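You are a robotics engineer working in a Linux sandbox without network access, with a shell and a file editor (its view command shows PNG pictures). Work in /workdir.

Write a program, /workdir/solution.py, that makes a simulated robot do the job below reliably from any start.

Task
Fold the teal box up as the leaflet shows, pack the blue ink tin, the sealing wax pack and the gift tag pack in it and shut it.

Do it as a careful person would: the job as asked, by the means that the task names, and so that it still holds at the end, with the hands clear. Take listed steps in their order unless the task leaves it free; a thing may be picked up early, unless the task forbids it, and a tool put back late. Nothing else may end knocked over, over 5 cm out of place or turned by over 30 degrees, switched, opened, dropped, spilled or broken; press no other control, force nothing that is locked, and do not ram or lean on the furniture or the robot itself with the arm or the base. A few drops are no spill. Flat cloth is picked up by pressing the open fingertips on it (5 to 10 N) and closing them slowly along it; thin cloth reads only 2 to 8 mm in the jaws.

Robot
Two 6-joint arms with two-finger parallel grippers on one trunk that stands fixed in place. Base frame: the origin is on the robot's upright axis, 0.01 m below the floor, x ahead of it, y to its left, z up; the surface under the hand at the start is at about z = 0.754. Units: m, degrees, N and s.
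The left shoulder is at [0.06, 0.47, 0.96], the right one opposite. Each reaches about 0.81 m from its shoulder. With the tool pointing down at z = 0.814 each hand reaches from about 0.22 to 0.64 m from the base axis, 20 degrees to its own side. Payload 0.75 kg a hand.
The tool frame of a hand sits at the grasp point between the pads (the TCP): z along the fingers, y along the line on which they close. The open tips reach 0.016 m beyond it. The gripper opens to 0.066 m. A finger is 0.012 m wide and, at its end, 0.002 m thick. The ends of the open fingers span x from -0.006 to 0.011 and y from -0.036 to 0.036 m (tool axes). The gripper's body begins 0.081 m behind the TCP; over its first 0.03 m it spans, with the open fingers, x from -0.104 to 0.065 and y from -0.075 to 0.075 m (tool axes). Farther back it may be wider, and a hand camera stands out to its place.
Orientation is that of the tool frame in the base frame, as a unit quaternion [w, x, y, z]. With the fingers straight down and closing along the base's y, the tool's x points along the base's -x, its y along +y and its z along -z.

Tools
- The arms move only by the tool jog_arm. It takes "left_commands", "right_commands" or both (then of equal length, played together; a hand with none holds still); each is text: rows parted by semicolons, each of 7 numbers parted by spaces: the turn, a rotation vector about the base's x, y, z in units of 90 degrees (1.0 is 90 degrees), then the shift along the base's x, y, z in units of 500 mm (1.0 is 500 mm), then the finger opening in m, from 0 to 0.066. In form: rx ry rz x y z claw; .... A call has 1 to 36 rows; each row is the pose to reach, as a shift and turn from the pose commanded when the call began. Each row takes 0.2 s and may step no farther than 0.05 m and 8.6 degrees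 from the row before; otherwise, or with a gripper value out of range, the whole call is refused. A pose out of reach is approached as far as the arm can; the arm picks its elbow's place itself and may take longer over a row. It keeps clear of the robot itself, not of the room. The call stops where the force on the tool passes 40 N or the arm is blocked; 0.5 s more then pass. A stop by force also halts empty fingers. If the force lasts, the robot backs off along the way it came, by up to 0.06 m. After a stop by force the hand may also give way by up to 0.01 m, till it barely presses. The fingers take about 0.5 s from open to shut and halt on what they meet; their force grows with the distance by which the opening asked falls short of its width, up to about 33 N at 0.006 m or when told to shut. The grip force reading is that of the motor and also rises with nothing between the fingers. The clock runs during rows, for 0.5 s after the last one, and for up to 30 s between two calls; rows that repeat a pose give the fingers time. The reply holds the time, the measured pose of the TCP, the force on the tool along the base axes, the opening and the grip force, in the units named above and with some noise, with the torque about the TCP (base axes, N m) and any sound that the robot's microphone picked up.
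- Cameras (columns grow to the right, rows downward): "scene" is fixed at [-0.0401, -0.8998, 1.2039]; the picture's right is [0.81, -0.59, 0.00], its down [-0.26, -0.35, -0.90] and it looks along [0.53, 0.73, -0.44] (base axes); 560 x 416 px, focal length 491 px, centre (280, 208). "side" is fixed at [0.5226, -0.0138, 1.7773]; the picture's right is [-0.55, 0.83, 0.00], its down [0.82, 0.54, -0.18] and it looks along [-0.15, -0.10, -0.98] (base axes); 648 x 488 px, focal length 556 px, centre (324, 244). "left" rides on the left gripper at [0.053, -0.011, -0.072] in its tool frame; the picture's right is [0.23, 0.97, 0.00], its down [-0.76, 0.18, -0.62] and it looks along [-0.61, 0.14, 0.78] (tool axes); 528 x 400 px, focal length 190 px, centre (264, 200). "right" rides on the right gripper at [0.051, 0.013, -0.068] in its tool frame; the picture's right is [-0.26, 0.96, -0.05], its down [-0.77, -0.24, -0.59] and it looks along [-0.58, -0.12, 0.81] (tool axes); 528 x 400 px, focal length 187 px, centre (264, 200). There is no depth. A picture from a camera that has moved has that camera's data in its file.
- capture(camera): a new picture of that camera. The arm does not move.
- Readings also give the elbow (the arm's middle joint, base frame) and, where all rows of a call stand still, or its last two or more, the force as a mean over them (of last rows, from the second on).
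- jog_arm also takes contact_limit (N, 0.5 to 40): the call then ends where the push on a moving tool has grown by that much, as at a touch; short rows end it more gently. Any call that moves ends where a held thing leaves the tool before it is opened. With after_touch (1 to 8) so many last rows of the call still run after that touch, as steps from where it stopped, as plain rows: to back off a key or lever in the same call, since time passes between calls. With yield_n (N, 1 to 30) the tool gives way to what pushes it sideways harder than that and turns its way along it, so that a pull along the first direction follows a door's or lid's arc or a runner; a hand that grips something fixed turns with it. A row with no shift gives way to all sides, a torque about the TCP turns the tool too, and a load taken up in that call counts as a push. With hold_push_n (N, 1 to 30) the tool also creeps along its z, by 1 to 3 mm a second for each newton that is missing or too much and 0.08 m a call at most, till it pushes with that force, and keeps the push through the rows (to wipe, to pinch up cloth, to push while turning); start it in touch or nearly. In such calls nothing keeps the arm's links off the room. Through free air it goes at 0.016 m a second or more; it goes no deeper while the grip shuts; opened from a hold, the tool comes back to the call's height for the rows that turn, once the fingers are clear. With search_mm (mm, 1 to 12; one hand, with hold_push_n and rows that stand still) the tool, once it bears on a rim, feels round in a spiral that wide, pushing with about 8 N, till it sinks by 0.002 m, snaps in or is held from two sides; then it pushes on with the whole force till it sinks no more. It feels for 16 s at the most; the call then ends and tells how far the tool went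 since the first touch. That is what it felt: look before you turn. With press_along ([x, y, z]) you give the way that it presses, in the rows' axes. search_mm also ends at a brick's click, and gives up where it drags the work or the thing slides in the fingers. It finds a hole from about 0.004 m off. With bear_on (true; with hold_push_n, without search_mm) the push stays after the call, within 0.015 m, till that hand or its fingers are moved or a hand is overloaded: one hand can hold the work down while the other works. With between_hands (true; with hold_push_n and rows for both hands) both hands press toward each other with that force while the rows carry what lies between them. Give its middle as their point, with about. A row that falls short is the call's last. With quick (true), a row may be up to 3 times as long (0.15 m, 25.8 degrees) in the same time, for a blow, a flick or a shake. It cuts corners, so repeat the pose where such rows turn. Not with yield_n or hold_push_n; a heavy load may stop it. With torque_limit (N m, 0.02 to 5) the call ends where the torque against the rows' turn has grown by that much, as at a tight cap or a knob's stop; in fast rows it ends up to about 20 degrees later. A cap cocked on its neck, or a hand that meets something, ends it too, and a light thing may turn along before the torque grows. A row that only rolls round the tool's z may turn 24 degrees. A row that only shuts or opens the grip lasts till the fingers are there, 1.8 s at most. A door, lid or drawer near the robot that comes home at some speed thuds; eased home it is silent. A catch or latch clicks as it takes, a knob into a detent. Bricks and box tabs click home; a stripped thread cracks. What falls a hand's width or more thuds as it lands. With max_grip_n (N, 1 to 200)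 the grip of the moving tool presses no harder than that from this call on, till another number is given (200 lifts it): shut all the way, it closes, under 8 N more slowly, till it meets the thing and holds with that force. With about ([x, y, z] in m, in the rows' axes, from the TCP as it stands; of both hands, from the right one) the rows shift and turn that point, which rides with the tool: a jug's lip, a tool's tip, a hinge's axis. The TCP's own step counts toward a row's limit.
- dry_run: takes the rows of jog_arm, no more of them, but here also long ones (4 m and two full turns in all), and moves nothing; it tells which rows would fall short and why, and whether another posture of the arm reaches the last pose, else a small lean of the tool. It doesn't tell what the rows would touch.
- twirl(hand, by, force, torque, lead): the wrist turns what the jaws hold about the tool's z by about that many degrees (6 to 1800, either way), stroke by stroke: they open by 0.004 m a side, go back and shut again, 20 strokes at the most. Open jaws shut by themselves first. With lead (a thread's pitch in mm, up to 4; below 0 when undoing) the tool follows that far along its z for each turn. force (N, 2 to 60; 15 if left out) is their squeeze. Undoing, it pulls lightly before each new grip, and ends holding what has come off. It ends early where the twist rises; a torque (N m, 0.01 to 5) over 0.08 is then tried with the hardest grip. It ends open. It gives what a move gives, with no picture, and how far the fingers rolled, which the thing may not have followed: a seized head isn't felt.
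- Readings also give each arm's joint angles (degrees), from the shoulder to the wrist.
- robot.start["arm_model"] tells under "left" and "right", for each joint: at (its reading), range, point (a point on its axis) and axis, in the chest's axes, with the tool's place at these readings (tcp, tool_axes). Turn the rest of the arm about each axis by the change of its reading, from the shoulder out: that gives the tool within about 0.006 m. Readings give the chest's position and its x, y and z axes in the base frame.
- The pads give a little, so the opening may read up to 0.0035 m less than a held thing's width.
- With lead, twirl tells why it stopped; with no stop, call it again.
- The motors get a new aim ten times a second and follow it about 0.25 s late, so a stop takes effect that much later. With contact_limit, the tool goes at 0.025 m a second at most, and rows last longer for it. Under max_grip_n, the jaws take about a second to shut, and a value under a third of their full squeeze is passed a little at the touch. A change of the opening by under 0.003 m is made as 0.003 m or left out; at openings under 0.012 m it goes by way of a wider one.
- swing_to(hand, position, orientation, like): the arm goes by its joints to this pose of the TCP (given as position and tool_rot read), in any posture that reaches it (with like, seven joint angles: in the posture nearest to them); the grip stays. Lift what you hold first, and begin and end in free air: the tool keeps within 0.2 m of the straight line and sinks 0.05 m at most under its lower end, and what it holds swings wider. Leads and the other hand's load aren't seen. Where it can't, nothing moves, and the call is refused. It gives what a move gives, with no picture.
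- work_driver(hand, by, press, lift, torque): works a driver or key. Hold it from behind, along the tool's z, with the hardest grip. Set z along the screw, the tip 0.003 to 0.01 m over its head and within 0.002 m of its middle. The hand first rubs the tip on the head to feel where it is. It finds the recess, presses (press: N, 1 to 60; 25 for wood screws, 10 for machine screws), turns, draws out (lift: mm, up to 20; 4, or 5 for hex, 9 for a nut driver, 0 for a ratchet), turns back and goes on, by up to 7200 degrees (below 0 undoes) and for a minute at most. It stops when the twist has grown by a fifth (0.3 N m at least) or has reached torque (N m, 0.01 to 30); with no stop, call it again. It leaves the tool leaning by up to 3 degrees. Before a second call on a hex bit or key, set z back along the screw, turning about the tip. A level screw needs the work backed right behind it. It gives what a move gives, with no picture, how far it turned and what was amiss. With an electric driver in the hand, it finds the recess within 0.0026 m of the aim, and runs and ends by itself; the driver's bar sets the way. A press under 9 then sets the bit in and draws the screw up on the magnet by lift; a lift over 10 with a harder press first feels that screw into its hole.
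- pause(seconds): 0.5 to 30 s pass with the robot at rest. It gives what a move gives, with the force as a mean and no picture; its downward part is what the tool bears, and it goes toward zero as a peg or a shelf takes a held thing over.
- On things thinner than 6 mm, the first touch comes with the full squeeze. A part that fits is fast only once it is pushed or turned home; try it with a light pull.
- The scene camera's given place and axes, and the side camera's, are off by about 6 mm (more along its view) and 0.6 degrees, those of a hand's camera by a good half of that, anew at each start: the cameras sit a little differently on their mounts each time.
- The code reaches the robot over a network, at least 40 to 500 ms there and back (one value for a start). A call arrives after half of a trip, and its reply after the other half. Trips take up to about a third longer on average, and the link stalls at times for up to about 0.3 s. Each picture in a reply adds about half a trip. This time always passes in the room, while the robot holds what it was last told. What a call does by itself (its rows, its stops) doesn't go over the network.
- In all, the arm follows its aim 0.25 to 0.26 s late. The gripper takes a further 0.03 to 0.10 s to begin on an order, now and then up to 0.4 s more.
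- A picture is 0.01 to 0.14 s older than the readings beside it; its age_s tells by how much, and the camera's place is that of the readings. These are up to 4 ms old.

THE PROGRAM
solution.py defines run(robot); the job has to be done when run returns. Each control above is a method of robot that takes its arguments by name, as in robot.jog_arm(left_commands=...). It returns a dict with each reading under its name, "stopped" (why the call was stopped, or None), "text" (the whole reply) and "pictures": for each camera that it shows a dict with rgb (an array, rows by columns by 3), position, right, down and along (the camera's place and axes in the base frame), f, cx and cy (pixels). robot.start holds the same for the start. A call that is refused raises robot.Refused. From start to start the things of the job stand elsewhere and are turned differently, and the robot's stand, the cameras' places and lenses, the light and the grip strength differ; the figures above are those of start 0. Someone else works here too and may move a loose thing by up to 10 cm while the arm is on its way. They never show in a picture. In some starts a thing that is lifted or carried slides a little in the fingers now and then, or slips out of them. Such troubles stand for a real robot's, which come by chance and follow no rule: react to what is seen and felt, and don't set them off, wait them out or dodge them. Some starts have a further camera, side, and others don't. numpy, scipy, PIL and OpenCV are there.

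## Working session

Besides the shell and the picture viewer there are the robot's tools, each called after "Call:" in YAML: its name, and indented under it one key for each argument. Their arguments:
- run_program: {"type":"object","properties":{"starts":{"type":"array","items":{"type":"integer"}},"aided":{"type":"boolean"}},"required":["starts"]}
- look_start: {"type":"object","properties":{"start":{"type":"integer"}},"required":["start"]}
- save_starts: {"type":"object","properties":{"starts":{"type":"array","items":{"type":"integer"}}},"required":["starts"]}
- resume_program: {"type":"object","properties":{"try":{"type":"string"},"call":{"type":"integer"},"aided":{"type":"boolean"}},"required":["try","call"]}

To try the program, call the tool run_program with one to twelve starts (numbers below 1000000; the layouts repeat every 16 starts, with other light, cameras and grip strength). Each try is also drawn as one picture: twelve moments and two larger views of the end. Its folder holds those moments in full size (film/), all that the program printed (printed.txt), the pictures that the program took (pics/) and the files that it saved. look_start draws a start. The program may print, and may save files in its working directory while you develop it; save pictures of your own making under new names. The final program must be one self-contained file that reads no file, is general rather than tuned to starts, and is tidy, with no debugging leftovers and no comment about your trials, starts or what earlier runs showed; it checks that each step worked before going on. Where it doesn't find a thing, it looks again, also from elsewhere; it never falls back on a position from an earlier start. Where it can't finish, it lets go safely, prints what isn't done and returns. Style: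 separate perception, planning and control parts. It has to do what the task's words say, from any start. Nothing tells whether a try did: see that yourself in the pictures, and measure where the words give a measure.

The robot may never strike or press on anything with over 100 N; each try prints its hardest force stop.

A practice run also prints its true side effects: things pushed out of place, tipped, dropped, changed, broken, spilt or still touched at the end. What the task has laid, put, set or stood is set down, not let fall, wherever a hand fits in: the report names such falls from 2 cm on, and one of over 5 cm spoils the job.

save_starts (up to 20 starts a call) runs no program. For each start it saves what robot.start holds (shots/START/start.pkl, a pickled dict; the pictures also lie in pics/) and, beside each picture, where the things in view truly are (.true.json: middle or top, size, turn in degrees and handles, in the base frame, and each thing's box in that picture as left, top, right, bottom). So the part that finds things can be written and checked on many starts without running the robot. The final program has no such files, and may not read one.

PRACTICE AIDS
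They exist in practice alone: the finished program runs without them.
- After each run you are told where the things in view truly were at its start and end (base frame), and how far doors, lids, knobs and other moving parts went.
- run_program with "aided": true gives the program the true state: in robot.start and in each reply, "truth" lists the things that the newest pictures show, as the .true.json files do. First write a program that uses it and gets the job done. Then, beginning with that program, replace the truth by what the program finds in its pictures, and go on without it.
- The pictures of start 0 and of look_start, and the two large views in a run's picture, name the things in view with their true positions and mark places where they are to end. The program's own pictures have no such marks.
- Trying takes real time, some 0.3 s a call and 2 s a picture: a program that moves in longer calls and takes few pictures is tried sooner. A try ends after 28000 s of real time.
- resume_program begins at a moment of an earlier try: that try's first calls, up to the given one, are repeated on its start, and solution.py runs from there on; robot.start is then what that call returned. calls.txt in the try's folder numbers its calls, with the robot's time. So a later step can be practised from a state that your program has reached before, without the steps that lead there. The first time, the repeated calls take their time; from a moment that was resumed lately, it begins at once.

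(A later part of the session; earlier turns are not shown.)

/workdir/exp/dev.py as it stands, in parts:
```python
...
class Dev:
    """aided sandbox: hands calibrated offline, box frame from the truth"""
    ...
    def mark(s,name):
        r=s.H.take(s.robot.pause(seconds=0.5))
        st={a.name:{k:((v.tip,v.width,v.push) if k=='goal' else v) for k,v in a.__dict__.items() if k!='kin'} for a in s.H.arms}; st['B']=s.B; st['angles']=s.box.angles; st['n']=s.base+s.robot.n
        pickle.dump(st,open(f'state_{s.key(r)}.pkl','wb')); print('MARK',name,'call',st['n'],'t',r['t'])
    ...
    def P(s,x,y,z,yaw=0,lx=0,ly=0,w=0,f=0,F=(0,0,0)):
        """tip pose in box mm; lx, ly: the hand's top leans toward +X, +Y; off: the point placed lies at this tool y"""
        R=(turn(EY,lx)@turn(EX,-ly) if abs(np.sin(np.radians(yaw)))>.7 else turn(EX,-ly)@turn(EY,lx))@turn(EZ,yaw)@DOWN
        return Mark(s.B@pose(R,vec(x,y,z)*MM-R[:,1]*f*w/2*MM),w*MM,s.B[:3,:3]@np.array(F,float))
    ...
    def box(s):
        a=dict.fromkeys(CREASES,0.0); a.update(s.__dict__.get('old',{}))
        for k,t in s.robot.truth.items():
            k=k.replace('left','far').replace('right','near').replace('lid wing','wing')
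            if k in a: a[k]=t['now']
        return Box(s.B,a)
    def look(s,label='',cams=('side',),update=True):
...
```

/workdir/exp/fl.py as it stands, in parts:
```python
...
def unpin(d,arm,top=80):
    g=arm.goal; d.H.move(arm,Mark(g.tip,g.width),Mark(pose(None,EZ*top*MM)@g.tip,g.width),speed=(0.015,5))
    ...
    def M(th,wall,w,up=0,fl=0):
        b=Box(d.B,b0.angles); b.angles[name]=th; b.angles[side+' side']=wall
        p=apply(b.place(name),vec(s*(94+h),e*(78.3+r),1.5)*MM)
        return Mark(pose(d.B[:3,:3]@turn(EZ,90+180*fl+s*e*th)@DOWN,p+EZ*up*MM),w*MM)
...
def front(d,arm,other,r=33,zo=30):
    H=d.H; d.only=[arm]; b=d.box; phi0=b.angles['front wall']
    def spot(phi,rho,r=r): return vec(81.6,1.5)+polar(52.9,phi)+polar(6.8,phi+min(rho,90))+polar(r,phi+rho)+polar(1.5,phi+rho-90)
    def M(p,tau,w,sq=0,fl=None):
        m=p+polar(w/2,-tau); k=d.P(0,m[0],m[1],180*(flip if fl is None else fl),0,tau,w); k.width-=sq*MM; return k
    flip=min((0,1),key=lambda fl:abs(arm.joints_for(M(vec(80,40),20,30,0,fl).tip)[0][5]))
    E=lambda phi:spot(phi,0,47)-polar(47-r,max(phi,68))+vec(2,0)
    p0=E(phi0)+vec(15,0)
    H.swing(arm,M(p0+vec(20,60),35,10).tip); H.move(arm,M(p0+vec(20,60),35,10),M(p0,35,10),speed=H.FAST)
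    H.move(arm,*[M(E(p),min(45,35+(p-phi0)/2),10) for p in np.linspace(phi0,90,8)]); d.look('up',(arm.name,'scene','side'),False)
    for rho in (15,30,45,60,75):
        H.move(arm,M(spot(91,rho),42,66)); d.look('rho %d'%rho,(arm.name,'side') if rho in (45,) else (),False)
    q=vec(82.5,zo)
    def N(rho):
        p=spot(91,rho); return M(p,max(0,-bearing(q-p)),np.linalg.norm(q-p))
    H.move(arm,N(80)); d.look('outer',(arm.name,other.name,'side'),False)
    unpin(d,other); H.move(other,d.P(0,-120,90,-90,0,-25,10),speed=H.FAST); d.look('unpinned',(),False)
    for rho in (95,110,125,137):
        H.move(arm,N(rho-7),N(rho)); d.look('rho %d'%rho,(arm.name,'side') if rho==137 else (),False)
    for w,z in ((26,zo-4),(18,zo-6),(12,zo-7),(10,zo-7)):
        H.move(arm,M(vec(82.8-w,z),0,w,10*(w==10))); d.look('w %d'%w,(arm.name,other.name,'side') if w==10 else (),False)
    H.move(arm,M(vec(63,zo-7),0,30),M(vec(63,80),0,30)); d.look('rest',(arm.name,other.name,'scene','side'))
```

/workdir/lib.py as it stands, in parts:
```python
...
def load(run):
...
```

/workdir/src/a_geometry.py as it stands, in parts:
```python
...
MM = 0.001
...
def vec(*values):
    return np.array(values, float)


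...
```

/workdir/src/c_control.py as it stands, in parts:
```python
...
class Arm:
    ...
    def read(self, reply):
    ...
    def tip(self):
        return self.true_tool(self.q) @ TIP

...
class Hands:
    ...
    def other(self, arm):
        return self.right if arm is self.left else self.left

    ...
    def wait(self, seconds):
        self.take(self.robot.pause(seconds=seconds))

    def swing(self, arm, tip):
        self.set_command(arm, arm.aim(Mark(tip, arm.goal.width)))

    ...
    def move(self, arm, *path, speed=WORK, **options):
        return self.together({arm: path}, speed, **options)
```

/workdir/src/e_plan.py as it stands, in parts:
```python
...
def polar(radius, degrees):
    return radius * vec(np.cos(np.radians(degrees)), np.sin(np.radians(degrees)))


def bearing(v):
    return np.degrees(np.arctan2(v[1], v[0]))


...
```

View /workdir/tmp/m.png

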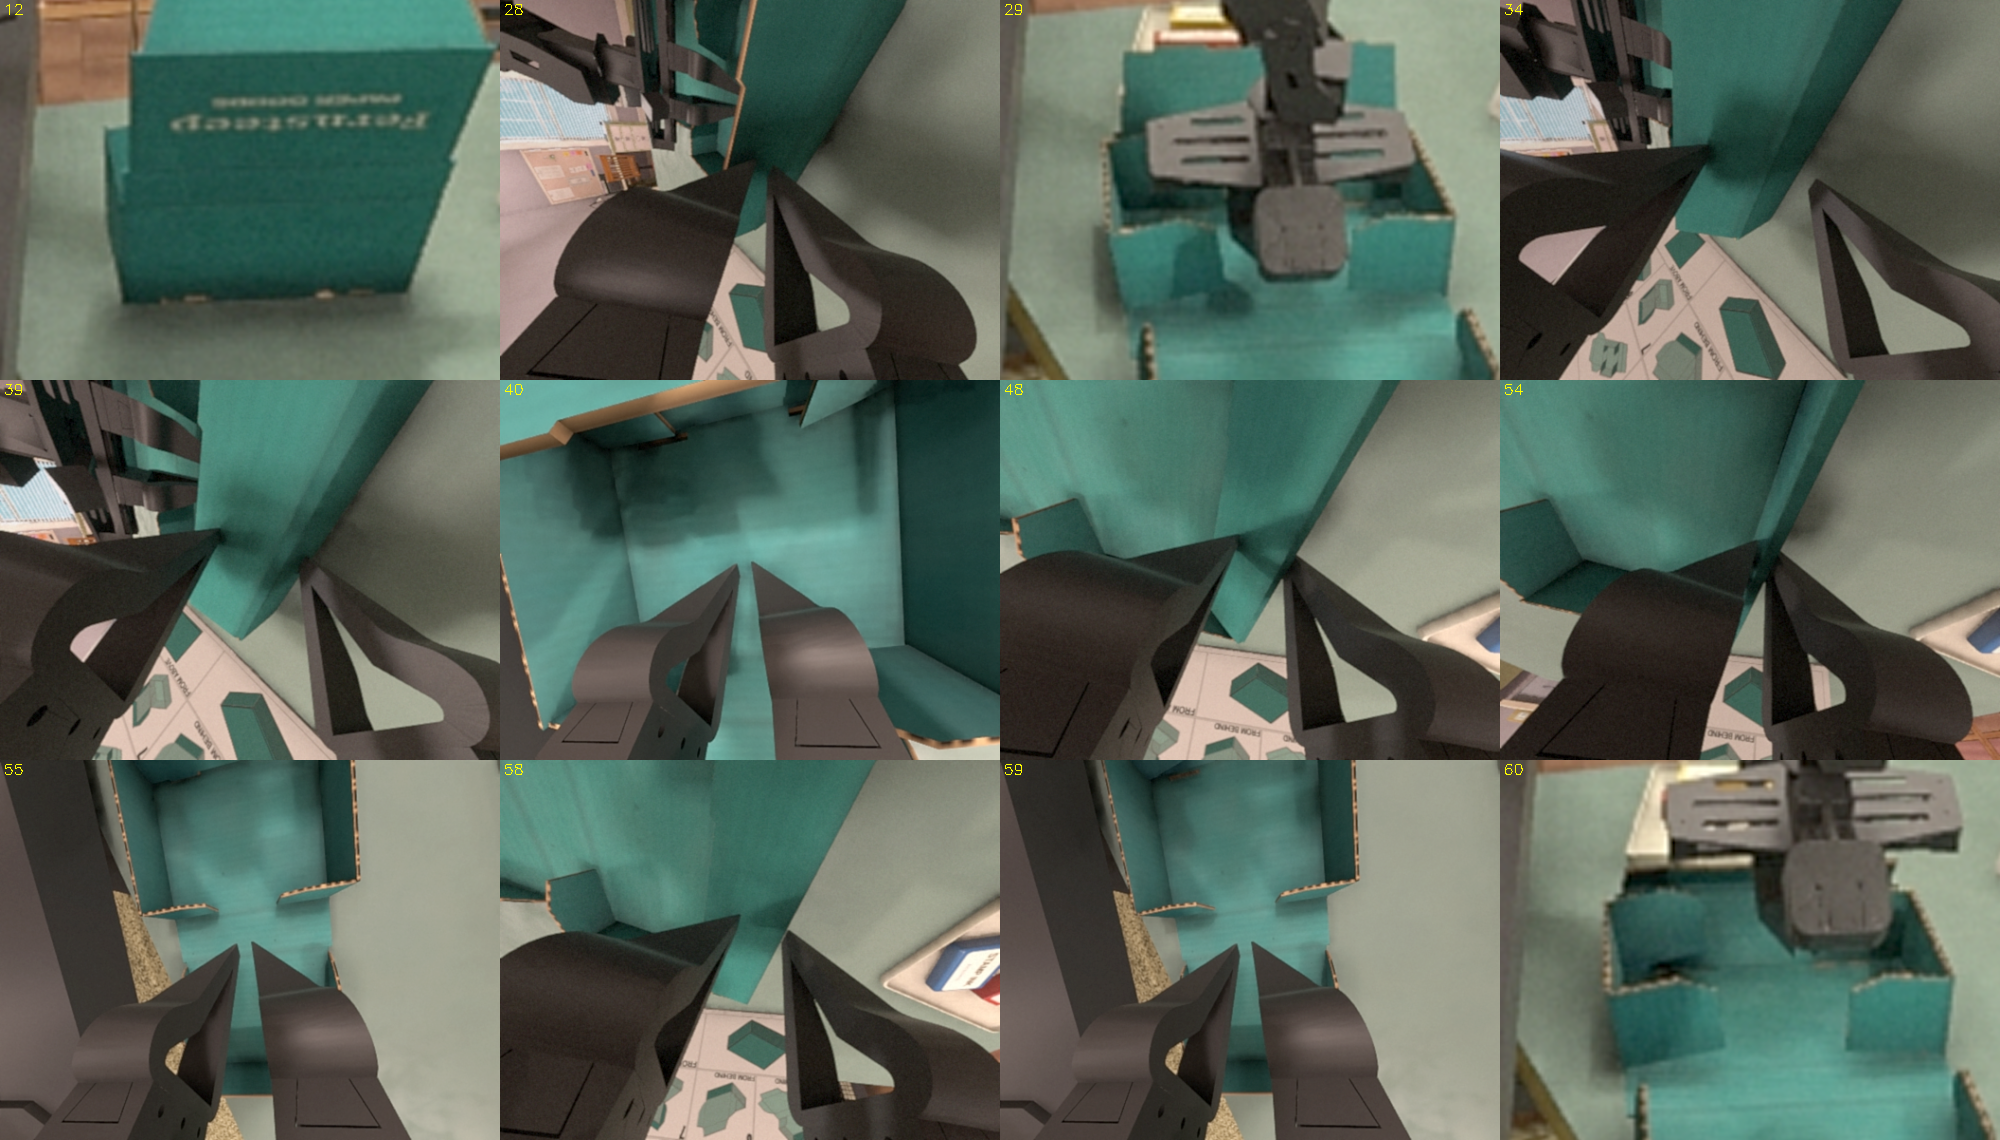

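```bash
cd /workdir
python3 - <<'E'
s=open('exp/fl.py').read()
s=s.replace("def M(p,tau,w,sq=0,fl=None):\n        m=p+polar(w/2,-tau); k=d.P(0,m[0],m[1],180*(flip if fl is None else fl),0,tau,w)","def M(p,tau,w,sq=0,fl=None,F=0):\n        m=p+polar(w/2,-tau); k=d.P(0,m[0],m[1],180*(flip if fl is None else fl),0,tau,w,F=(0,0,-F))")
a=s.index("    for rho in (15,30,45,60,75):")
s=s[:a]+'''    for rho in (15,30,45,60,75):
        H.move(arm,M(spot(91,rho),42,66,F=rho/15)); d.look('rho %d'%rho,(),False)
    q=vec(82.5,zo)
    def N(rho):
        p=spot(91,rho); return M(p,max(0,-bearing(q-p)),np.linalg.norm(q-p),F=np.interp(rho,[80,110],[6,14]))
    H.move(arm,N(80)); d.look('outer',(),False)
    unpin(d,other); H.move(other,d.P(0,-120,90,-90,0,-25,10),speed=H.FAST); d.look('unpinned',(),False)
    for rho in (95,110,125,137):
        H.move(arm,N(rho-7),N(rho)); d.look('rho %d'%rho,(),False)
    for w,z in ((26,zo-4),(18,zo-6),(12,zo-7),(10,zo-7)):
        H.move(arm,M(vec(82.8-w,z),0,w,F=16)); d.look('w %d'%w,(),False)
    d.mark('closed')
    H.move(arm,M(vec(82.8-w,z),0,w,10,F=16)); d.look('sq',(),False)
    H.move(arm,M(vec(82.8-w,z),0,w,10,F=26)); d.look('sq',(arm.name,'side'),False)
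    H.move(arm,M(vec(82.8-w,z),0,w,10,F=0))
    H.move(arm,M(vec(63,zo-7),0,30),M(vec(63,80),0,30)); d.look('rest',(arm.name,other.name,'scene','side'))
'''
open('exp/fl.py','w').write(s)
E
cat > exp/e16.py <<'E'
def run(robot):
    d=Dev(robot); H=d.H; R=d.R; L=d.L; P=d.P
    d.look(); front(d,L,R); d.mark('front')
E
./mk e16
```

```text
(no output)
```

Call:
resume_program:
  try: "036_start1"
  call: 411
  aided: true

```text
start 1: the program ran to its end; ended at 740 s after 39 calls; force stops 0; side effects: order box front is still touched; order box inner is still touched; picture: runs/037_start1/film.png
truly, at the start (base frame, m): teal box middle [0.333, -0.059, 0.753], turned -173.0 degrees; blue ink tin middle [0.344, 0.212, 0.765], turned 32.0 degrees; teal box inside top [0.333, -0.061, 0.755], turned -173.0 degrees; sealing wax pack middle [0.328, 0.29, 0.766], turned -6.0 degrees; gift tag pack middle [0.337, 0.364, 0.764], turned 171.0 degrees; teal box front wall middle [0.32, 0.048, 0.753], turned to -0.0 degrees (shut 90.0, open 0.0); teal box wall top middle [0.317, 0.078, 0.753], turned to -0.0 degrees (shut 90.0, open 0.0); teal box left front ear middle [0.44, 0.062, 0.753], turned to -0.0 degrees (shut 90.0, open 0.0); teal box inner wall middle [0.313, 0.107, 0.753], turned to -0.0 degrees (shut 90.0, open 0.0); teal box left side middle [0.453, -0.045, 0.753], turned to 0.0 degrees (shut 90.0, open 0.0); teal box right front ear middle [0.201, 0.033, 0.753], turned to -0.0 degrees (shut 90.0, open 0.0); teal box right side middle [0.213, -0.073, 0.753], turned to 0.0 degrees (shut 90.0, open 0.0); teal box back wall middle [0.346, -0.167, 0.753], turned to -0.0 degrees (shut 90.0, open 0.0); teal box left back ear middle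 [0.465, -0.152, 0.753], turned to 0.0 degrees (shut 90.0, open 0.0); teal box right back ear middle [0.226, -0.18, 0.753], turned to 0.0 degrees (shut 90.0, open 0.0); picking tray middle [0.342, 0.292, 0.758], turned -7.0 degrees
truly, at the end (base frame, m): teal box middle [0.339, -0.106, 0.81], turned 180.0 degrees; blue ink tin middle [0.344, 0.212, 0.765], turned 32.0 degrees; teal box inside top [0.339, -0.108, 0.811], turned 180.0 degrees; sealing wax pack middle [0.328, 0.29, 0.766], turned -6.0 degrees; gift tag pack middle [0.337, 0.364, 0.764], turned 171.0 degrees; teal box front wall middle [0.339, -0.031, 0.855], turned to 88.6 degrees (shut 90.0, open 0.0); teal box inner wall middle [0.339, -0.049, 0.859], turned to 107.5 degrees (shut 90.0, open 0.0); teal box wall top middle [0.339, -0.04, 0.883], turned to 46.4 degrees (shut 90.0, open 0.0); teal box right front ear middle [0.273, -0.035, 0.855], turned to 89.5 degrees (shut 90.0, open 0.0); teal box back wall middle [0.338, -0.211, 0.786], turned to 1.1 degrees (shut 90.0, open 0.0); teal box right back ear middle [0.273, -0.187, 0.82], turned to 91.1 degrees (shut 90.0, open 0.0); teal box left back ear middle [0.404, -0.189, 0.82], turned to 89.0 degrees (shut 90.0, open 0.0); teal box lid middle [0.338, -0.312, 0.767], turned to 1.5 degrees (shut 90.0, open 0.0); teal box left side middle [0.434, -0.112, 0.836], turned to 87.7 degrees (shut 90.0, open 0.0); teal box right side middle [0.244, -0.111, 0.836], turned to 87.7 degrees (shut 90.0, open 0.0); teal box right lid wing middle [0.25, -0.319, 0.787], turned to 94.8 degrees (shut 90.0, open 0.0)
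truly, parts that move: teal box front wall turns from 90 (shut) to 0 (open) degrees: -0 at the start, -0 to 91.8 on the way, 88.6 at the end; teal box wall top turns from 90 (shut) to 0 (open) degrees: -0 at the start, -0.1 to 59.9 on the way, 46.4 at the end; teal box left front ear turns from 90 (shut) to 0 (open) degrees: -0 at the start, -0 to 108.4 on the way, 89.5 at the end; teal box inner wall turns from 90 (shut) to 0 (open) degrees: -0 at the start, -0 to 121 on the way, 107.5 at the end; teal box left side turns from 90 (shut) to 0 (open) degrees: 0 at the start, 0 to 90 on the way, 87.7 at the end; teal box right front ear turns from 90 (shut) to 0 (open) degrees: -0 at the start, -0 to 99.3 on the way, 89.5 at the end; teal box right side turns from 90 (shut) to 0 (open) degrees: 0 at the start, 0 to 87.9 on the way, 87.7 at the end; teal box back wall turns from 90 (shut) to 0 (open) degrees: -0 at the start, -2.4 to 1.1 on the way, 1.1 at the end
412  LS=85 RS=81 LFE=86 RFE=86 LBE=90 RBE=92 FW=21 | box 0 0 -0.0  | l e -0 1 -2 w50 g0 F 4 -5 -3 | r e -4 -2 0 w9 g0 F -4 -3 27
418 up LFE=89 RFE=88 FW=83 WT=7 IW=6 | box 0 0 -0.0  | l e 3 2 -1 w10 g0 F -4 7 1
419 rho 15 LFE=90 RFE=91 FW=90 | box 0 0 -0.0  | l e 3 2 -2 w66 g0 F -3 7 2
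420 rho 30 LFE=106 RFE=98 WT=14 IW=11 | box 0 0 -0.0  | l e 7 5 -2 w66 g0 F -3 9 4
421 rho 45 LFE=108 RFE=99 WT=28 IW=13 | box 0 0 -0.0  | l e 7 4 -1 w66 g0 F -3 9 5
422 rho 60 WT=45 | box 0 0 -0.0  | l e 7 4 -1 w66 g0 F -3 7 5
423 rho 75 WT=41 IW=38 | box 0 0 -0.0  | l e 7 4 -1 w66 g0 F -3 9 9
424 outer LFE=103 WT=46 IW=42 | box 0 0 -0.0  | l e 7 4 -2 w52 g1 F -2 7 7
426 unpinned WT=48 | box -0 -0 0.0  | l e 7 4 -3 w52 g1 F -1 6 6
427 rho 95 RS=83 LFE=94 RFE=94 WT=42 IW=73 | box -1 0 0.3  | l e 2 3 -7 w46 g2 F -0 4 7
428 rho 110 RFE=92 WT=41 IW=93 | box -2 4 0.4  | l e -1 5 -13 w42 g2 F -2 4 6
430 rho 125 RS=86 LFE=89 RFE=89 FW=89 WT=44 IW=103 | box -2 5 0.4  | l e -2 6 -16 w35 g1 F -2 2 5 stopped in row 4 (left hand): the held thing left the tool; the commanded pose is now the measured onet: 718.7
431 rho 137 IW=107 | box -3 7 0.0  | l e -4 7 -20 w32 g2 F -5 9 4
433 w 26 WT=46 IW=112 | box -4 7 -0.3  | l e -5 7 -22 w26 g2 F -5 9 5 stopped in row 1 (left hand): the held thing left the tool; the commanded pose is now the measured onet: 722.5
435 w 18 LS=88 RS=87 IW=120 | box -5 8 -0.1  | l e -5 8 -21 w18 g1 F 5 -14 1 stopped in row 1 (left hand): the held thing left the tool; the commanded pose is now the measured onet: 725.6
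437 w 12 FW=90 WT=57 | box -5 9 -0.3  | l e -6 10 -20 w11 g5 F -2 3 -1 stopped in row 1 (left hand): the held thing left the tool; the commanded pose is now the measured onet: 728.3
438 w 10  | box -5 9 -0.3  | l e -6 9 -20 w11 g5 F 5 -11 0
MARK closed call 439 t 730.4
440 sq WT=58 | box -5 9 -0.4  | l e -5 9 -20 w8 g23 F 2 -4 0
443 sq  | box -4 9 -0.4  | l e -5 9 -20 w8 g24 F -3 5 21
449 rest FW=89 WT=46 IW=108 RW=95 | box 2 13 -0.6 tilt 13 | l e 1 -0 4 w30 g2 F -2 1 -3
MARK front call 450 t 739.7
```

```bash
cd /workdir && python3 - <<'E'
s=open('exp/fl.py').read()
s=s.replace("polar(47-r,max(phi,68))","polar(23,max(phi,68))")
a=s.index("    for rho in (15,30,45,60,75):")
s=s[:a]+'''    for y,z,F in ((72,85,0),(62,81,1),(57,72,3),(57,63,4),(57,55,5)):
        H.move(arm,M(vec(y,z),42,66,F=F)); d.look('z %d'%z,(),False)
    H.wait(4); H.move(arm,M(vec(40,56),38,66,F=3)); d.look('in',(arm.name,other.name,'side'),False)
    q=vec(82.5,zo)
    def N(rho):
        p=spot(91,rho); return M(p,max(0,-bearing(q-p)),np.linalg.norm(q-p),F=4)
    H.move(arm,N(92)); d.look('outer',(),False)
    unpin(d,other); H.move(other,d.P(0,-120,90,-90,0,-25,10),speed=H.FAST); d.look('unpinned',(),False)
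    for rho in (110,125,137):
        H.move(arm,N(rho-7),N(rho)); d.look('rho %d'%rho,(),False)
    for w,z in ((26,zo-4),(18,zo-6),(12,zo-7),(10,zo-7)):
        H.move(arm,M(vec(82.8-w,z),0,w,F=5)); d.look('w %d'%w,(),False)
    d.mark('closed')
    H.move(arm,M(vec(82.8-w,z),0,w,10,F=5)); d.look('sq',(arm.name,'side'),False)
    H.move(arm,M(vec(48,zo-7),0,60),M(vec(48,80),0,60)); d.look('rest',(arm.name,other.name,'scene','side'))
'''
open('exp/fl.py','w').write(s)
E
./mk e16
```

```text
(no output)
```

Call:
resume_program:
  try: "036_start1"
  call: 411
  aided: true

```text
start 1: the program ran to its end; ended at 736 s after 37 calls; force stops 0; side effects: none; picture: runs/038_start1/film.png
truly, at the start (base frame, m): teal box middle [0.333, -0.059, 0.753], turned -173.0 degrees; blue ink tin middle [0.344, 0.212, 0.765], turned 32.0 degrees; teal box inside top [0.333, -0.061, 0.755], turned -173.0 degrees; sealing wax pack middle [0.328, 0.29, 0.766], turned -6.0 degrees; gift tag pack middle [0.337, 0.364, 0.764], turned 171.0 degrees; teal box front wall middle [0.32, 0.048, 0.753], turned to -0.0 degrees (shut 90.0, open 0.0); teal box wall top middle [0.317, 0.078, 0.753], turned to -0.0 degrees (shut 90.0, open 0.0); teal box left front ear middle [0.44, 0.062, 0.753], turned to -0.0 degrees (shut 90.0, open 0.0); teal box inner wall middle [0.313, 0.107, 0.753], turned to -0.0 degrees (shut 90.0, open 0.0); teal box left side middle [0.453, -0.045, 0.753], turned to 0.0 degrees (shut 90.0, open 0.0); teal box right front ear middle [0.201, 0.033, 0.753], turned to -0.0 degrees (shut 90.0, open 0.0); teal box right side middle [0.213, -0.073, 0.753], turned to 0.0 degrees (shut 90.0, open 0.0); teal box back wall middle [0.346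, -0.167, 0.753], turned to -0.0 degrees (shut 90.0, open 0.0); teal box left back ear middle [0.465, -0.152, 0.753], turned to 0.0 degrees (shut 90.0, open 0.0); teal box right back ear middle [0.226, -0.18, 0.753], turned to 0.0 degrees (shut 90.0, open 0.0); picking tray middle [0.342, 0.292, 0.758], turned -7.0 degrees
truly, at the end (base frame, m): teal box middle [0.331, -0.123, 0.753], turned 180.0 degrees; blue ink tin middle [0.344, 0.212, 0.765], turned 32.0 degrees; teal box inside top [0.331, -0.125, 0.755], turned 180.0 degrees; sealing wax pack middle [0.328, 0.29, 0.766], turned -6.0 degrees; gift tag pack middle [0.337, 0.364, 0.764], turned 171.0 degrees; teal box inner wall middle [0.331, -0.033, 0.816], turned to 46.3 degrees (shut 90.0, open 0.0); teal box wall top middle [0.331, -0.01, 0.799], turned to 48.8 degrees (shut 90.0, open 0.0); teal box front wall middle [0.331, -0.025, 0.774], turned to 52.5 degrees (shut 90.0, open 0.0); teal box left front ear middle [0.398, -0.043, 0.782], turned to 86.7 degrees (shut 90.0, open 0.0); teal box back wall middle [0.33, -0.231, 0.753], turned to -0.0 degrees (shut 90.0, open 0.0); teal box right front ear middle [0.262, -0.043, 0.784], turned to 86.6 degrees (shut 90.0, open 0.0); teal box left back ear middle [0.397, -0.202, 0.782], turned to 89.3 degrees (shut 90.0, open 0.0); teal box right back ear middle [0.261, -0.2, 0.784], turned to 91.4 degrees (shut 90.0, open 0.0); teal box lid middle [0.33, -0.334, 0.753], turned to 0.0 degrees (shut 90.0, open 0.0); teal box left side middle [0.427, -0.123, 0.78], turned to 85.4 degrees (shut 90.0, open 0.0); teal box left lid wing middle [0.417, -0.338, 0.774], turned to 97.4 degrees (shut 90.0, open 0.0)
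truly, parts that move: teal box front wall turns from 90 (shut) to 0 (open) degrees: -0 at the start, -0 to 93.3 on the way, 52.5 at the end; teal box wall top turns from 90 (shut) to 0 (open) degrees: -0 at the start, -0 to 90.3 on the way, 48.8 at the end; teal box left front ear turns from 90 (shut) to 0 (open) degrees: -0 at the start, -0 to 118.1 on the way, 86.7 at the end; teal box inner wall turns from 90 (shut) to 0 (open) degrees: -0 at the start, -0 to 83.7 on the way, 46.3 at the end; teal box left side turns from 90 (shut) to 0 (open) degrees: 0 at the start, 0 to 89.2 on the way, 85.4 at the end; teal box right front ear turns from 90 (shut) to 0 (open) degrees: -0 at the start, -0 to 109.6 on the way, 86.6 at the end; teal box right side turns from 90 (shut) to 0 (open) degrees: 0 at the start, 0 to 89.2 on the way, 88.7 at the end; teal box back wall turns from 90 (shut) to 0 (open) degrees: -0 at the start, -0 to -0 on the way, -0 at the end
412  LS=85 RS=81 LFE=86 RFE=86 LBE=90 RBE=92 FW=21 | box 0 0 -0.0  | l e -0 1 -2 w50 g0 F 4 -5 -3 | r e -4 -2 0 w9 g0 F -4 -3 27
418 up LFE=89 RFE=88 FW=84 WT=6 IW=5 | box -0 -0 0.0  | l e 4 2 -1 w10 g0 F -4 7 1
419 z 85 LFE=93 RFE=92 FW=91 WT=10 IW=8 | box -0 -0 0.0  | l e 4 1 1 w66 g0 F -1 5 2
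420 z 81 LFE=118 RFE=103 FW=92 WT=17 IW=12 | box -0 -0 0.0  | l e 6 4 0 w65 g0 F -4 10 4
421 z 72 LS=82 RFE=110 WT=32 | box -0 -0 0.0  | l e 6 1 4 w66 g2 F -3 7 8
422 z 63 LFE=106 RFE=103 WT=48 | box -0 -0 0.0  | l e 5 -1 5 w66 g1 F -1 2 9
423 z 55 LFE=104 WT=56 IW=14 | box -0 -0 0.0  | l e 5 -2 9 w66 g1 F -1 5 15
428 in LS=83 RS=83 LFE=106 RFE=106 WT=60 IW=22 | box -0 -0 0.0  | l e 9 2 6 w66 g1 F -4 12 11
429 outer WT=65 | box -0 -0 0.0  | l e 9 2 5 w49 g1 F -1 8 8
431 unpinned LS=85 RS=85 WT=67 | box -0 -0 0.0  | l e 9 2 3 w49 g1 F -2 7 8
432 rho 110 WT=68 IW=25 | box -0 -2 0.2  | l e 9 -1 11 w43 g0 F -2 9 12
433 rho 125 LFE=103 RFE=103 WT=54 IW=51 | box -0 -2 0.0  | l e 8 -3 14 w38 g3 F -2 8 13
434 rho 137 LS=88 RS=88 LFE=89 RFE=90 FW=88 WT=84 IW=57 | box -3 -0 0.6  | l e 2 1 -2 w33 g2 F 1 2 4
435 w 26 WT=88 IW=64 | box -4 -2 0.4  | l e 1 -1 -2 w26 g2 F -2 5 5
436 w 18 WT=90 IW=72 | box -6 -0 0.0  | l e -1 -0 -1 w19 g6 F 2 -6 1
437 w 12 WT=85 IW=80 | box -6 1 0.0  | l e -1 -2 0 w17 g29 F 6 -12 1
438 w 10  | box -6 1 0.0  | l e -1 -3 0 w17 g28 F 6 -12 2
MARK closed call 439 t 729.2
442 sq WT=83 IW=84 | box -6 1 0.0  | l e -1 -3 0 w16 g27 F 5 -12 1
447 rest LS=85 LFE=87 RFE=87 FW=52 WT=49 IW=46 LW=97 | box -6 -4 -0.4  | l e 1 0 2 w60 g0 F 1 -1 -3
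MARK front call 448 t 736.4
```

```bash
cd /workdir && cat > exp/e17.py <<'E'
def run(robot):
    d=Dev(robot); H=d.H; R=d.R; L=d.L; P=d.P; d.only=[L]
    d.look(); flip=int(L.tip[1,1]<0)
    def M(w,z,sq=0,F=0):
        k=P(0,82.8-w/2,z,180*flip,0,0,w,F=(0,0,-F)); k.width-=sq*MM; return k
    H.move(L,M(26,22,0,4)); d.look('open',(),False)
    H.move(L,M(28,10,0,4)); d.look('low',(),False)
    for w in (22,16,12): H.move(L,M(w,8,0,2)); d.look('w %d'%w,(),False)
    H.move(L,M(10,8,10,0)); d.look('sq',('left','side'),False)
    for g in (15,8,4,2): H.move(L,M(10,8,10,2),M(10,7.5,10,2),max_grip_n=g); d.look('g %d'%g,(),False)
    H.move(L,M(12,8,-4),M(20,8,-4),max_grip_n=200); d.look('open',(),False)
    H.move(L,M(56,8,-8),M(56,80,-8)); d.look('rest',('left','scene','side')); d.mark('front')
E
./mk e17
```

```text
(no output)
```

Call:
resume_program:
  try: "038_start1"
  call: 439
  aided: true

```text
start 1: the program ran to its end; ended at 748 s after 19 calls; force stops 0; side effects: none; picture: runs/039_start1/film.png
truly, at the start (base frame, m): teal box middle [0.333, -0.059, 0.753], turned -173.0 degrees; blue ink tin middle [0.344, 0.212, 0.765], turned 32.0 degrees; teal box inside top [0.333, -0.061, 0.755], turned -173.0 degrees; sealing wax pack middle [0.328, 0.29, 0.766], turned -6.0 degrees; gift tag pack middle [0.337, 0.364, 0.764], turned 171.0 degrees; teal box front wall middle [0.32, 0.048, 0.753], turned to -0.0 degrees (shut 90.0, open 0.0); teal box wall top middle [0.317, 0.078, 0.753], turned to -0.0 degrees (shut 90.0, open 0.0); teal box left front ear middle [0.44, 0.062, 0.753], turned to -0.0 degrees (shut 90.0, open 0.0); teal box inner wall middle [0.313, 0.107, 0.753], turned to -0.0 degrees (shut 90.0, open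 0.0); teal box left side middle [0.453, -0.045, 0.753], turned to 0.0 degrees (shut 90.0, open 0.0); teal box right front ear middle [0.201, 0.033, 0.753], turned to -0.0 degrees (shut 90.0, open 0.0); teal box right side middle [0.213, -0.073, 0.753], turned to 0.0 degrees (shut 90.0, open 0.0); teal box back wall middle [0.346, -0.167, 0.753], turned to -0.0 degrees (shut 90.0, open 0.0); teal box left back ear middle [0.465, -0.152, 0.753], turned to 0.0 degrees (shut 90.0, open 0.0); teal box right back ear middle [0.226, -0.18, 0.753], turned to 0.0 degrees (shut 90.0, open 0.0); picking tray middle [0.342, 0.292, 0.758], turned -7.0 degrees
truly, at the end (base frame, m): teal box middle [0.325, -0.118, 0.753], turned 180.0 degrees; blue ink tin middle [0.344, 0.212, 0.765], turned 32.0 degrees; teal box inside top [0.325, -0.12, 0.755], turned 180.0 degrees; sealing wax pack middle [0.328, 0.29, 0.766], turned -6.0 degrees; gift tag pack middle [0.337, 0.364, 0.764], turned 171.0 degrees; teal box wall top middle [0.325, -0.04, 0.808], turned to 69.6 degrees (shut 90.0, open 0.0); teal box inner wall middle [0.325, -0.044, 0.783], turned to 108.8 degrees (shut 90.0, open 0.0); teal box front wall middle [0.325, -0.036, 0.78], turned to 89.8 degrees (shut 90.0, open 0.0); teal box back wall middle [0.324, -0.226, 0.753], turned to -0.0 degrees (shut 90.0, open 0.0); teal box left back ear middle [0.39, -0.197, 0.781], turned to 88.9 degrees (shut 90.0, open 0.0); teal box right front ear middle [0.26, -0.039, 0.781], turned to 89.6 degrees (shut 90.0, open 0.0); teal box right back ear middle [0.259, -0.196, 0.781], turned to 91.1 degrees (shut 90.0, open 0.0); teal box left side middle [0.42, -0.119, 0.78], turned to 88.4 degrees (shut 90.0, open 0.0); teal box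 lid middle [0.324, -0.329, 0.753], turned to -0.0 degrees (shut 90.0, open 0.0); teal box left lid wing middle [0.411, -0.333, 0.774], turned to 97.4 degrees (shut 90.0, open 0.0); teal box right side middle [0.23, -0.118, 0.78], turned to 88.4 degrees (shut 90.0, open 0.0)
truly, parts that move: teal box front wall turns from 90 (shut) to 0 (open) degrees: -0 at the start, -0 to 93.3 on the way, 89.8 at the end; teal box wall top turns from 90 (shut) to 0 (open) degrees: -0 at the start, -0 to 90.3 on the way, 69.6 at the end; teal box left front ear turns from 90 (shut) to 0 (open) degrees: -0 at the start, -0 to 118.1 on the way, 89.6 at the end; teal box inner wall turns from 90 (shut) to 0 (open) degrees: -0 at the start, -0 to 109.4 on the way, 108.8 at the end; teal box left side turns from 90 (shut) to 0 (open) degrees: 0 at the start, 0 to 89.2 on the way, 88.4 at the end; teal box right front ear turns from 90 (shut) to 0 (open) degrees: -0 at the start, -0 to 109.6 on the way, 89.6 at the end; teal box right side turns from 90 (shut) to 0 (open) degrees: 0 at the start, 0 to 89.2 on the way, 88.4 at the end; teal box back wall turns from 90 (shut) to 0 (open) degrees: -0 at the start, -0 to 0.1 on the way, -0 at the end
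440  LS=89 RS=89 LFE=90 RFE=90 LBE=89 RBE=92 FW=89 WT=83 IW=83 | box -6 1 0.0  | l e -1 -3 0 w17 g27 F 5 -12 2
441 open IW=77 | box -4 1 0.4  | l e 1 3 -4 w24 g3 F -5 13 3
442 low  | box -5 2 -0.0  | l e 0 2 -4 w27 g2 F -4 10 3
443 w 22 WT=80 IW=87 | box -6 2 -0.3  | l e -1 2 -3 w21 g3 F 6 -13 -3
444 w 16 WT=71 IW=101 | box -6 1 -0.3  | l e -1 1 -3 w17 g1 F 6 -14 -2
445 w 12 IW=109 | box -6 1 -0.4  | l e -1 2 -3 w10 g11 F 6 -12 -3
448 sq  | box -6 2 -0.4  | l e -1 2 -2 w8 g18 F 1 -4 -0
449 g 15  | box -6 2 -0.4  | l e -1 2 -2 w8 g17 F -3 4 8
450 g 8  | box -6 2 -0.3  | l e -1 3 -2 w8 g18 F 2 -6 10
451 g 4  | box -6 2 -0.3  | l e -1 2 -2 w8 g18 F 3 -7 9
452 g 2  | box -6 3 -0.6  | l e -1 3 -2 w8 g18 F -1 2 5
453 open  | box -7 2 -0.4  | l e 1 0 -0 w24 g0 F -5 11 2
457 rest LW=97 | box -6 0 -0.4  | l e -1 1 2 w64 g0 F 0 -0 -3
MARK front call 458 t 748.3
```

```bash
cd /workdir && cat > tmp/t.py <<'E'
from lib import *
L=load(sys.argv[1])
for n,name,kw,r,note in L:
    t=[l for l in r['text'].split('\n') if not re.match(r'(left|right)_|t:|chest|taken',l)]
    if t: print(n,name,t)
E
./py tmp/t.py 039_start1; W=500 SPAN=0.16 DY=0.05 ./py show.py last 4 right,left,scene,side -4:
cat > exp/e17.py <<'E'
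def run(robot):
    d=Dev(robot); H=d.H; R=d.R; L=d.L; P=d.P; d.only=[L]
    d.look()
    M=lambda z,F=0,x=0:P(x,77,z,-90,0,0,40,F=(0,0,-F))
    H.swing(L,M(85).tip); H.move(L,M(85),M(60)); d.look('over',('left','side'),False)
    for F in (3,6,10,15,20): H.move(L,M(57,F)); d.look('F %d'%F,(),False)
    H.wait(5)
    H.move(L,M(57),M(100)); d.look('rest',('left','scene','side')); d.mark('front')
E
./mk e17
```

```text
0 start ['stops so far: 2, the hardest at 42 N']
2 jog_arm ["left joints allow a turn about the tool's z of: [230.0, -110.0]", 'stops so far: 2, the hardest at 42 N']
3 jog_arm ["left joints allow a turn about the tool's z of: [230.0, -110.0]", 'stops so far: 2, the hardest at 42 N']
4 jog_arm ["left joints allow a turn about the tool's z of: [230.0, -110.0]", 'stops so far: 2, the hardest at 42 N']
5 jog_arm ["left joints allow a turn about the tool's z of: [230.0, -110.0]", 'stops so far: 2, the hardest at 42 N']
6 jog_arm ["left joints allow a turn about the tool's z of: [230.0, -110.0]", 'stops so far: 2, the hardest at 42 N']
7 jog_arm ["left joints allow a turn about the tool's z of: [230.0, -110.0]", 'stops so far: 2, the hardest at 42 N']
10 jog_arm ["left joints allow a turn about the tool's z of: [230.0, -110.0]", 'stops so far: 2, the hardest at 42 N']
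11 jog_arm ["left joints allow a turn about the tool's z of: [230.0, -110.0]", 'stops so far: 2, the hardest at 42 N']
12 jog_arm ["left joints allow a turn about the tool's z of: [230.0, -110.0]", 'stops so far: 2, the hardest at 42 N']
13 jog_arm ["left joints allow a turn about the tool's z of: [230.0, -110.0]", 'stops so far: 2, the hardest at 42 N']
14 jog_arm ["left joints allow a turn about the tool's z of: [230.0, -110.0]", 'stops so far: 2, the hardest at 42 N']
15 jog_arm ["left joints allow a turn about the tool's z of: [230.0, -110.0]", 'stops so far: 2, the hardest at 42 N']
19 pause ['stops so far: 2, the hardest at 42 N']
```

View /workdir/tmp/m.png

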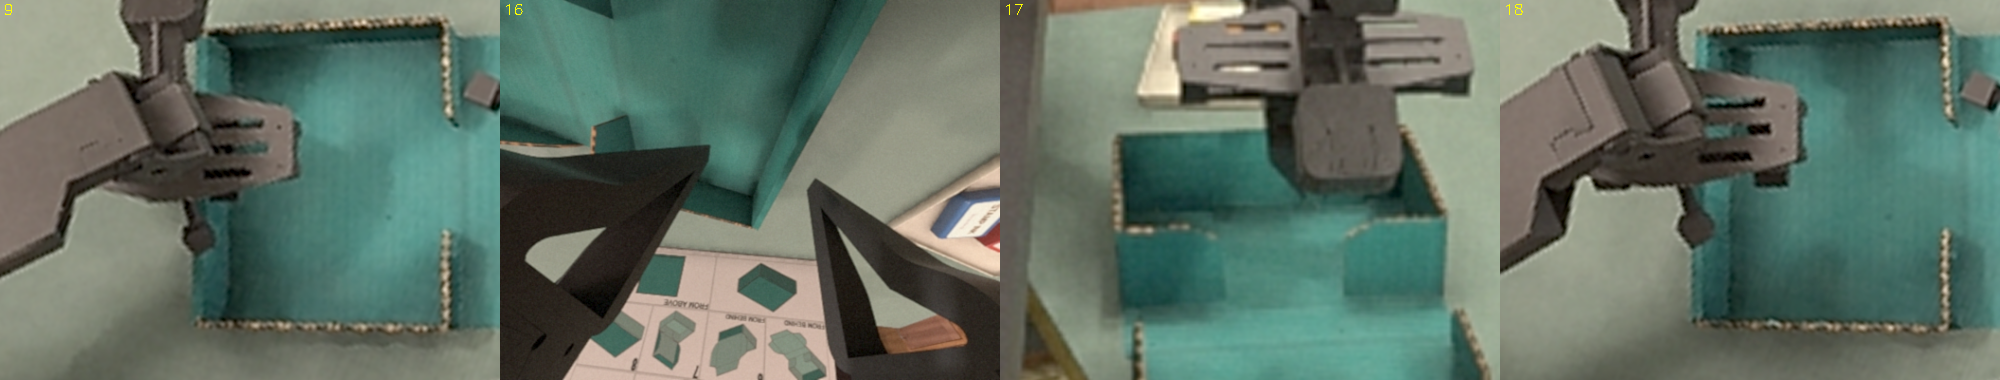

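Call:
resume_program:
  try: "039_start1"
  call: 458
  aided: true

```text
start 1: the program ran to its end; ended at 768 s after 16 calls; force stops 0; side effects: none; picture: runs/040_start1/film.png
truly, at the start (base frame, m): teal box middle [0.333, -0.059, 0.753], turned -173.0 degrees; blue ink tin middle [0.344, 0.212, 0.765], turned 32.0 degrees; teal box inside top [0.333, -0.061, 0.755], turned -173.0 degrees; sealing wax pack middle [0.328, 0.29, 0.766], turned -6.0 degrees; gift tag pack middle [0.337, 0.364, 0.764], turned 171.0 degrees; teal box front wall middle [0.32, 0.048, 0.753], turned to -0.0 degrees (shut 90.0, open 0.0); teal box wall top middle [0.317, 0.078, 0.753], turned to -0.0 degrees (shut 90.0, open 0.0); teal box left front ear middle [0.44, 0.062, 0.753], turned to -0.0 degrees (shut 90.0, open 0.0); teal box inner wall middle [0.313, 0.107, 0.753], turned to -0.0 degrees (shut 90.0, open 0.0); teal box left side middle [0.453, -0.045, 0.753], turned to 0.0 degrees (shut 90.0, open 0.0); teal box right front ear middle [0.201, 0.033, 0.753], turned to -0.0 degrees (shut 90.0, open 0.0); teal box right side middle [0.213, -0.073, 0.753], turned to 0.0 degrees (shut 90.0, open 0.0); teal box back wall middle [0.346, -0.167, 0.753], turned to -0.0 degrees (shut 90.0, open 0.0); teal box left back ear middle [0.465, -0.152, 0.753], turned to 0.0 degrees (shut 90.0, open 0.0); teal box right back ear middle [0.226, -0.18, 0.753], turned to 0.0 degrees (shut 90.0, open 0.0); picking tray middle [0.342, 0.292, 0.758], turned -7.0 degrees
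truly, at the end (base frame, m): teal box middle [0.325, -0.118, 0.753], turned 180.0 degrees; blue ink tin middle [0.344, 0.212, 0.765], turned 32.0 degrees; teal box inside top [0.325, -0.12, 0.755], turned 180.0 degrees; sealing wax pack middle [0.328, 0.29, 0.766], turned -6.0 degrees; gift tag pack middle [0.337, 0.364, 0.764], turned 171.0 degrees; teal box wall top middle [0.325, -0.04, 0.808], turned to 69.9 degrees (shut 90.0, open 0.0); teal box inner wall middle [0.325, -0.044, 0.783], turned to 108.0 degrees (shut 90.0, open 0.0); teal box front wall middle [0.325, -0.036, 0.78], turned to 89.8 degrees (shut 90.0, open 0.0); teal box back wall middle [0.324, -0.226, 0.753], turned to -0.0 degrees (shut 90.0, open 0.0); teal box left back ear middle [0.39, -0.197, 0.781], turned to 88.9 degrees (shut 90.0, open 0.0); teal box right front ear middle [0.26, -0.039, 0.781], turned to 89.6 degrees (shut 90.0, open 0.0); teal box right back ear middle [0.259, -0.196, 0.781], turned to 91.1 degrees (shut 90.0, open 0.0); teal box lid middle [0.324, -0.329, 0.753], turned to 0.0 degrees (shut 90.0, open 0.0); teal box left lid wing middle [0.411, -0.333, 0.774], turned to 97.4 degrees (shut 90.0, open 0.0); teal box left side middle [0.42, -0.119, 0.78], turned to 88.3 degrees (shut 90.0, open 0.0); teal box right side middle [0.23, -0.118, 0.78], turned to 88.3 degrees (shut 90.0, open 0.0)
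truly, parts that move: teal box front wall turns from 90 (shut) to 0 (open) degrees: -0 at the start, -0 to 90 on the way, 89.8 at the end; teal box wall top turns from 90 (shut) to 0 (open) degrees: -0 at the start, -0 to 83.7 on the way, 69.9 at the end; teal box left front ear turns from 90 (shut) to 0 (open) degrees: -0 at the start, -0 to -0 on the way, -0 at the end; teal box inner wall turns from 90 (shut) to 0 (open) degrees: -0 at the start, -0 to 109.4 on the way, 108 at the end; teal box left side turns from 90 (shut) to 0 (open) degrees: 0 at the start, 0 to 88.8 on the way, 88.3 at the end; teal box right front ear turns from 90 (shut) to 0 (open) degrees: -0 at the start, -0 to 89.6 on the way, 89.6 at the end; teal box right side turns from 90 (shut) to 0 (open) degrees: 0 at the start, 0 to 88.7 on the way, 88.3 at the end; teal box back wall turns from 90 (shut) to 0 (open) degrees: -0 at the start, -0 to 0.1 on the way, -0 at the end
459  LS=88 RS=88 LBE=89 RBE=91 FW=90 WT=70 IW=109 LW=97 RW=95 | box -0 0 -0.0  | l e -1 0 4 w64 g0 F 2 -3 -3
463 over  | box 0 0 0.0  | l e -0 0 -2 w40 g0 F 0 0 1
464 F 3  | box 0 0 0.0  | l e -0 -0 1 w40 g0 F -1 3 10
465 F 6  | box 0 0 0.0  | l e -0 -0 1 w40 g0 F -4 8 12
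466 F 10  | box 0 0 0.0  | l e -0 -0 1 w40 g0 F -1 3 16
467 F 15  | box 0 0 0.0  | l e -0 -0 1 w40 g0 F -2 4 18
468 F 20  | box 0 0 0.0  | l e -0 -0 1 w40 g0 F 2 -4 23
473 rest RFE=90 | box 0 0 0.0  | l e -0 0 2 w40 g0 F 0 -0 -4
MARK front call 474 t 768.1
```

```bash
cd /workdir && cat > exp/e17.py <<'E'
def run(robot):
    d=Dev(robot); H=d.H; R=d.R; L=d.L; P=d.P; d.only=[L]
    d.look(); flip=0
    def M(w,z,sq=0,F=0,x=0):
        k=P(x,78.2,z,180*flip,0,0,w,F=(0,0,-F)); k.width-=sq*MM; return k
    def say(l):
        a=d.box.angles; d.look(l+' %.1f %.1f %.1f'%(a['front wall'],a['wall top'],a['inner wall']),(),False)
    H.swing(L,M(30,85).tip); H.move(L,M(30,85),M(30,25))
    for g in (8,12,20,200):
        H.move(L,M(0,25),max_grip_n=g); say('g %d'%g)
        H.move(L,M(0,10,0,min(g,18)),speed=H.SLOW); say(' down')
        H.move(L,M(0,10,0,0),M(30,10),M(30,25)); say(' open')
    H.move(L,M(30,85)); d.look('rest',('left','scene','side')); d.mark('front')
E
./mk e17
```

```text
(no output)
```

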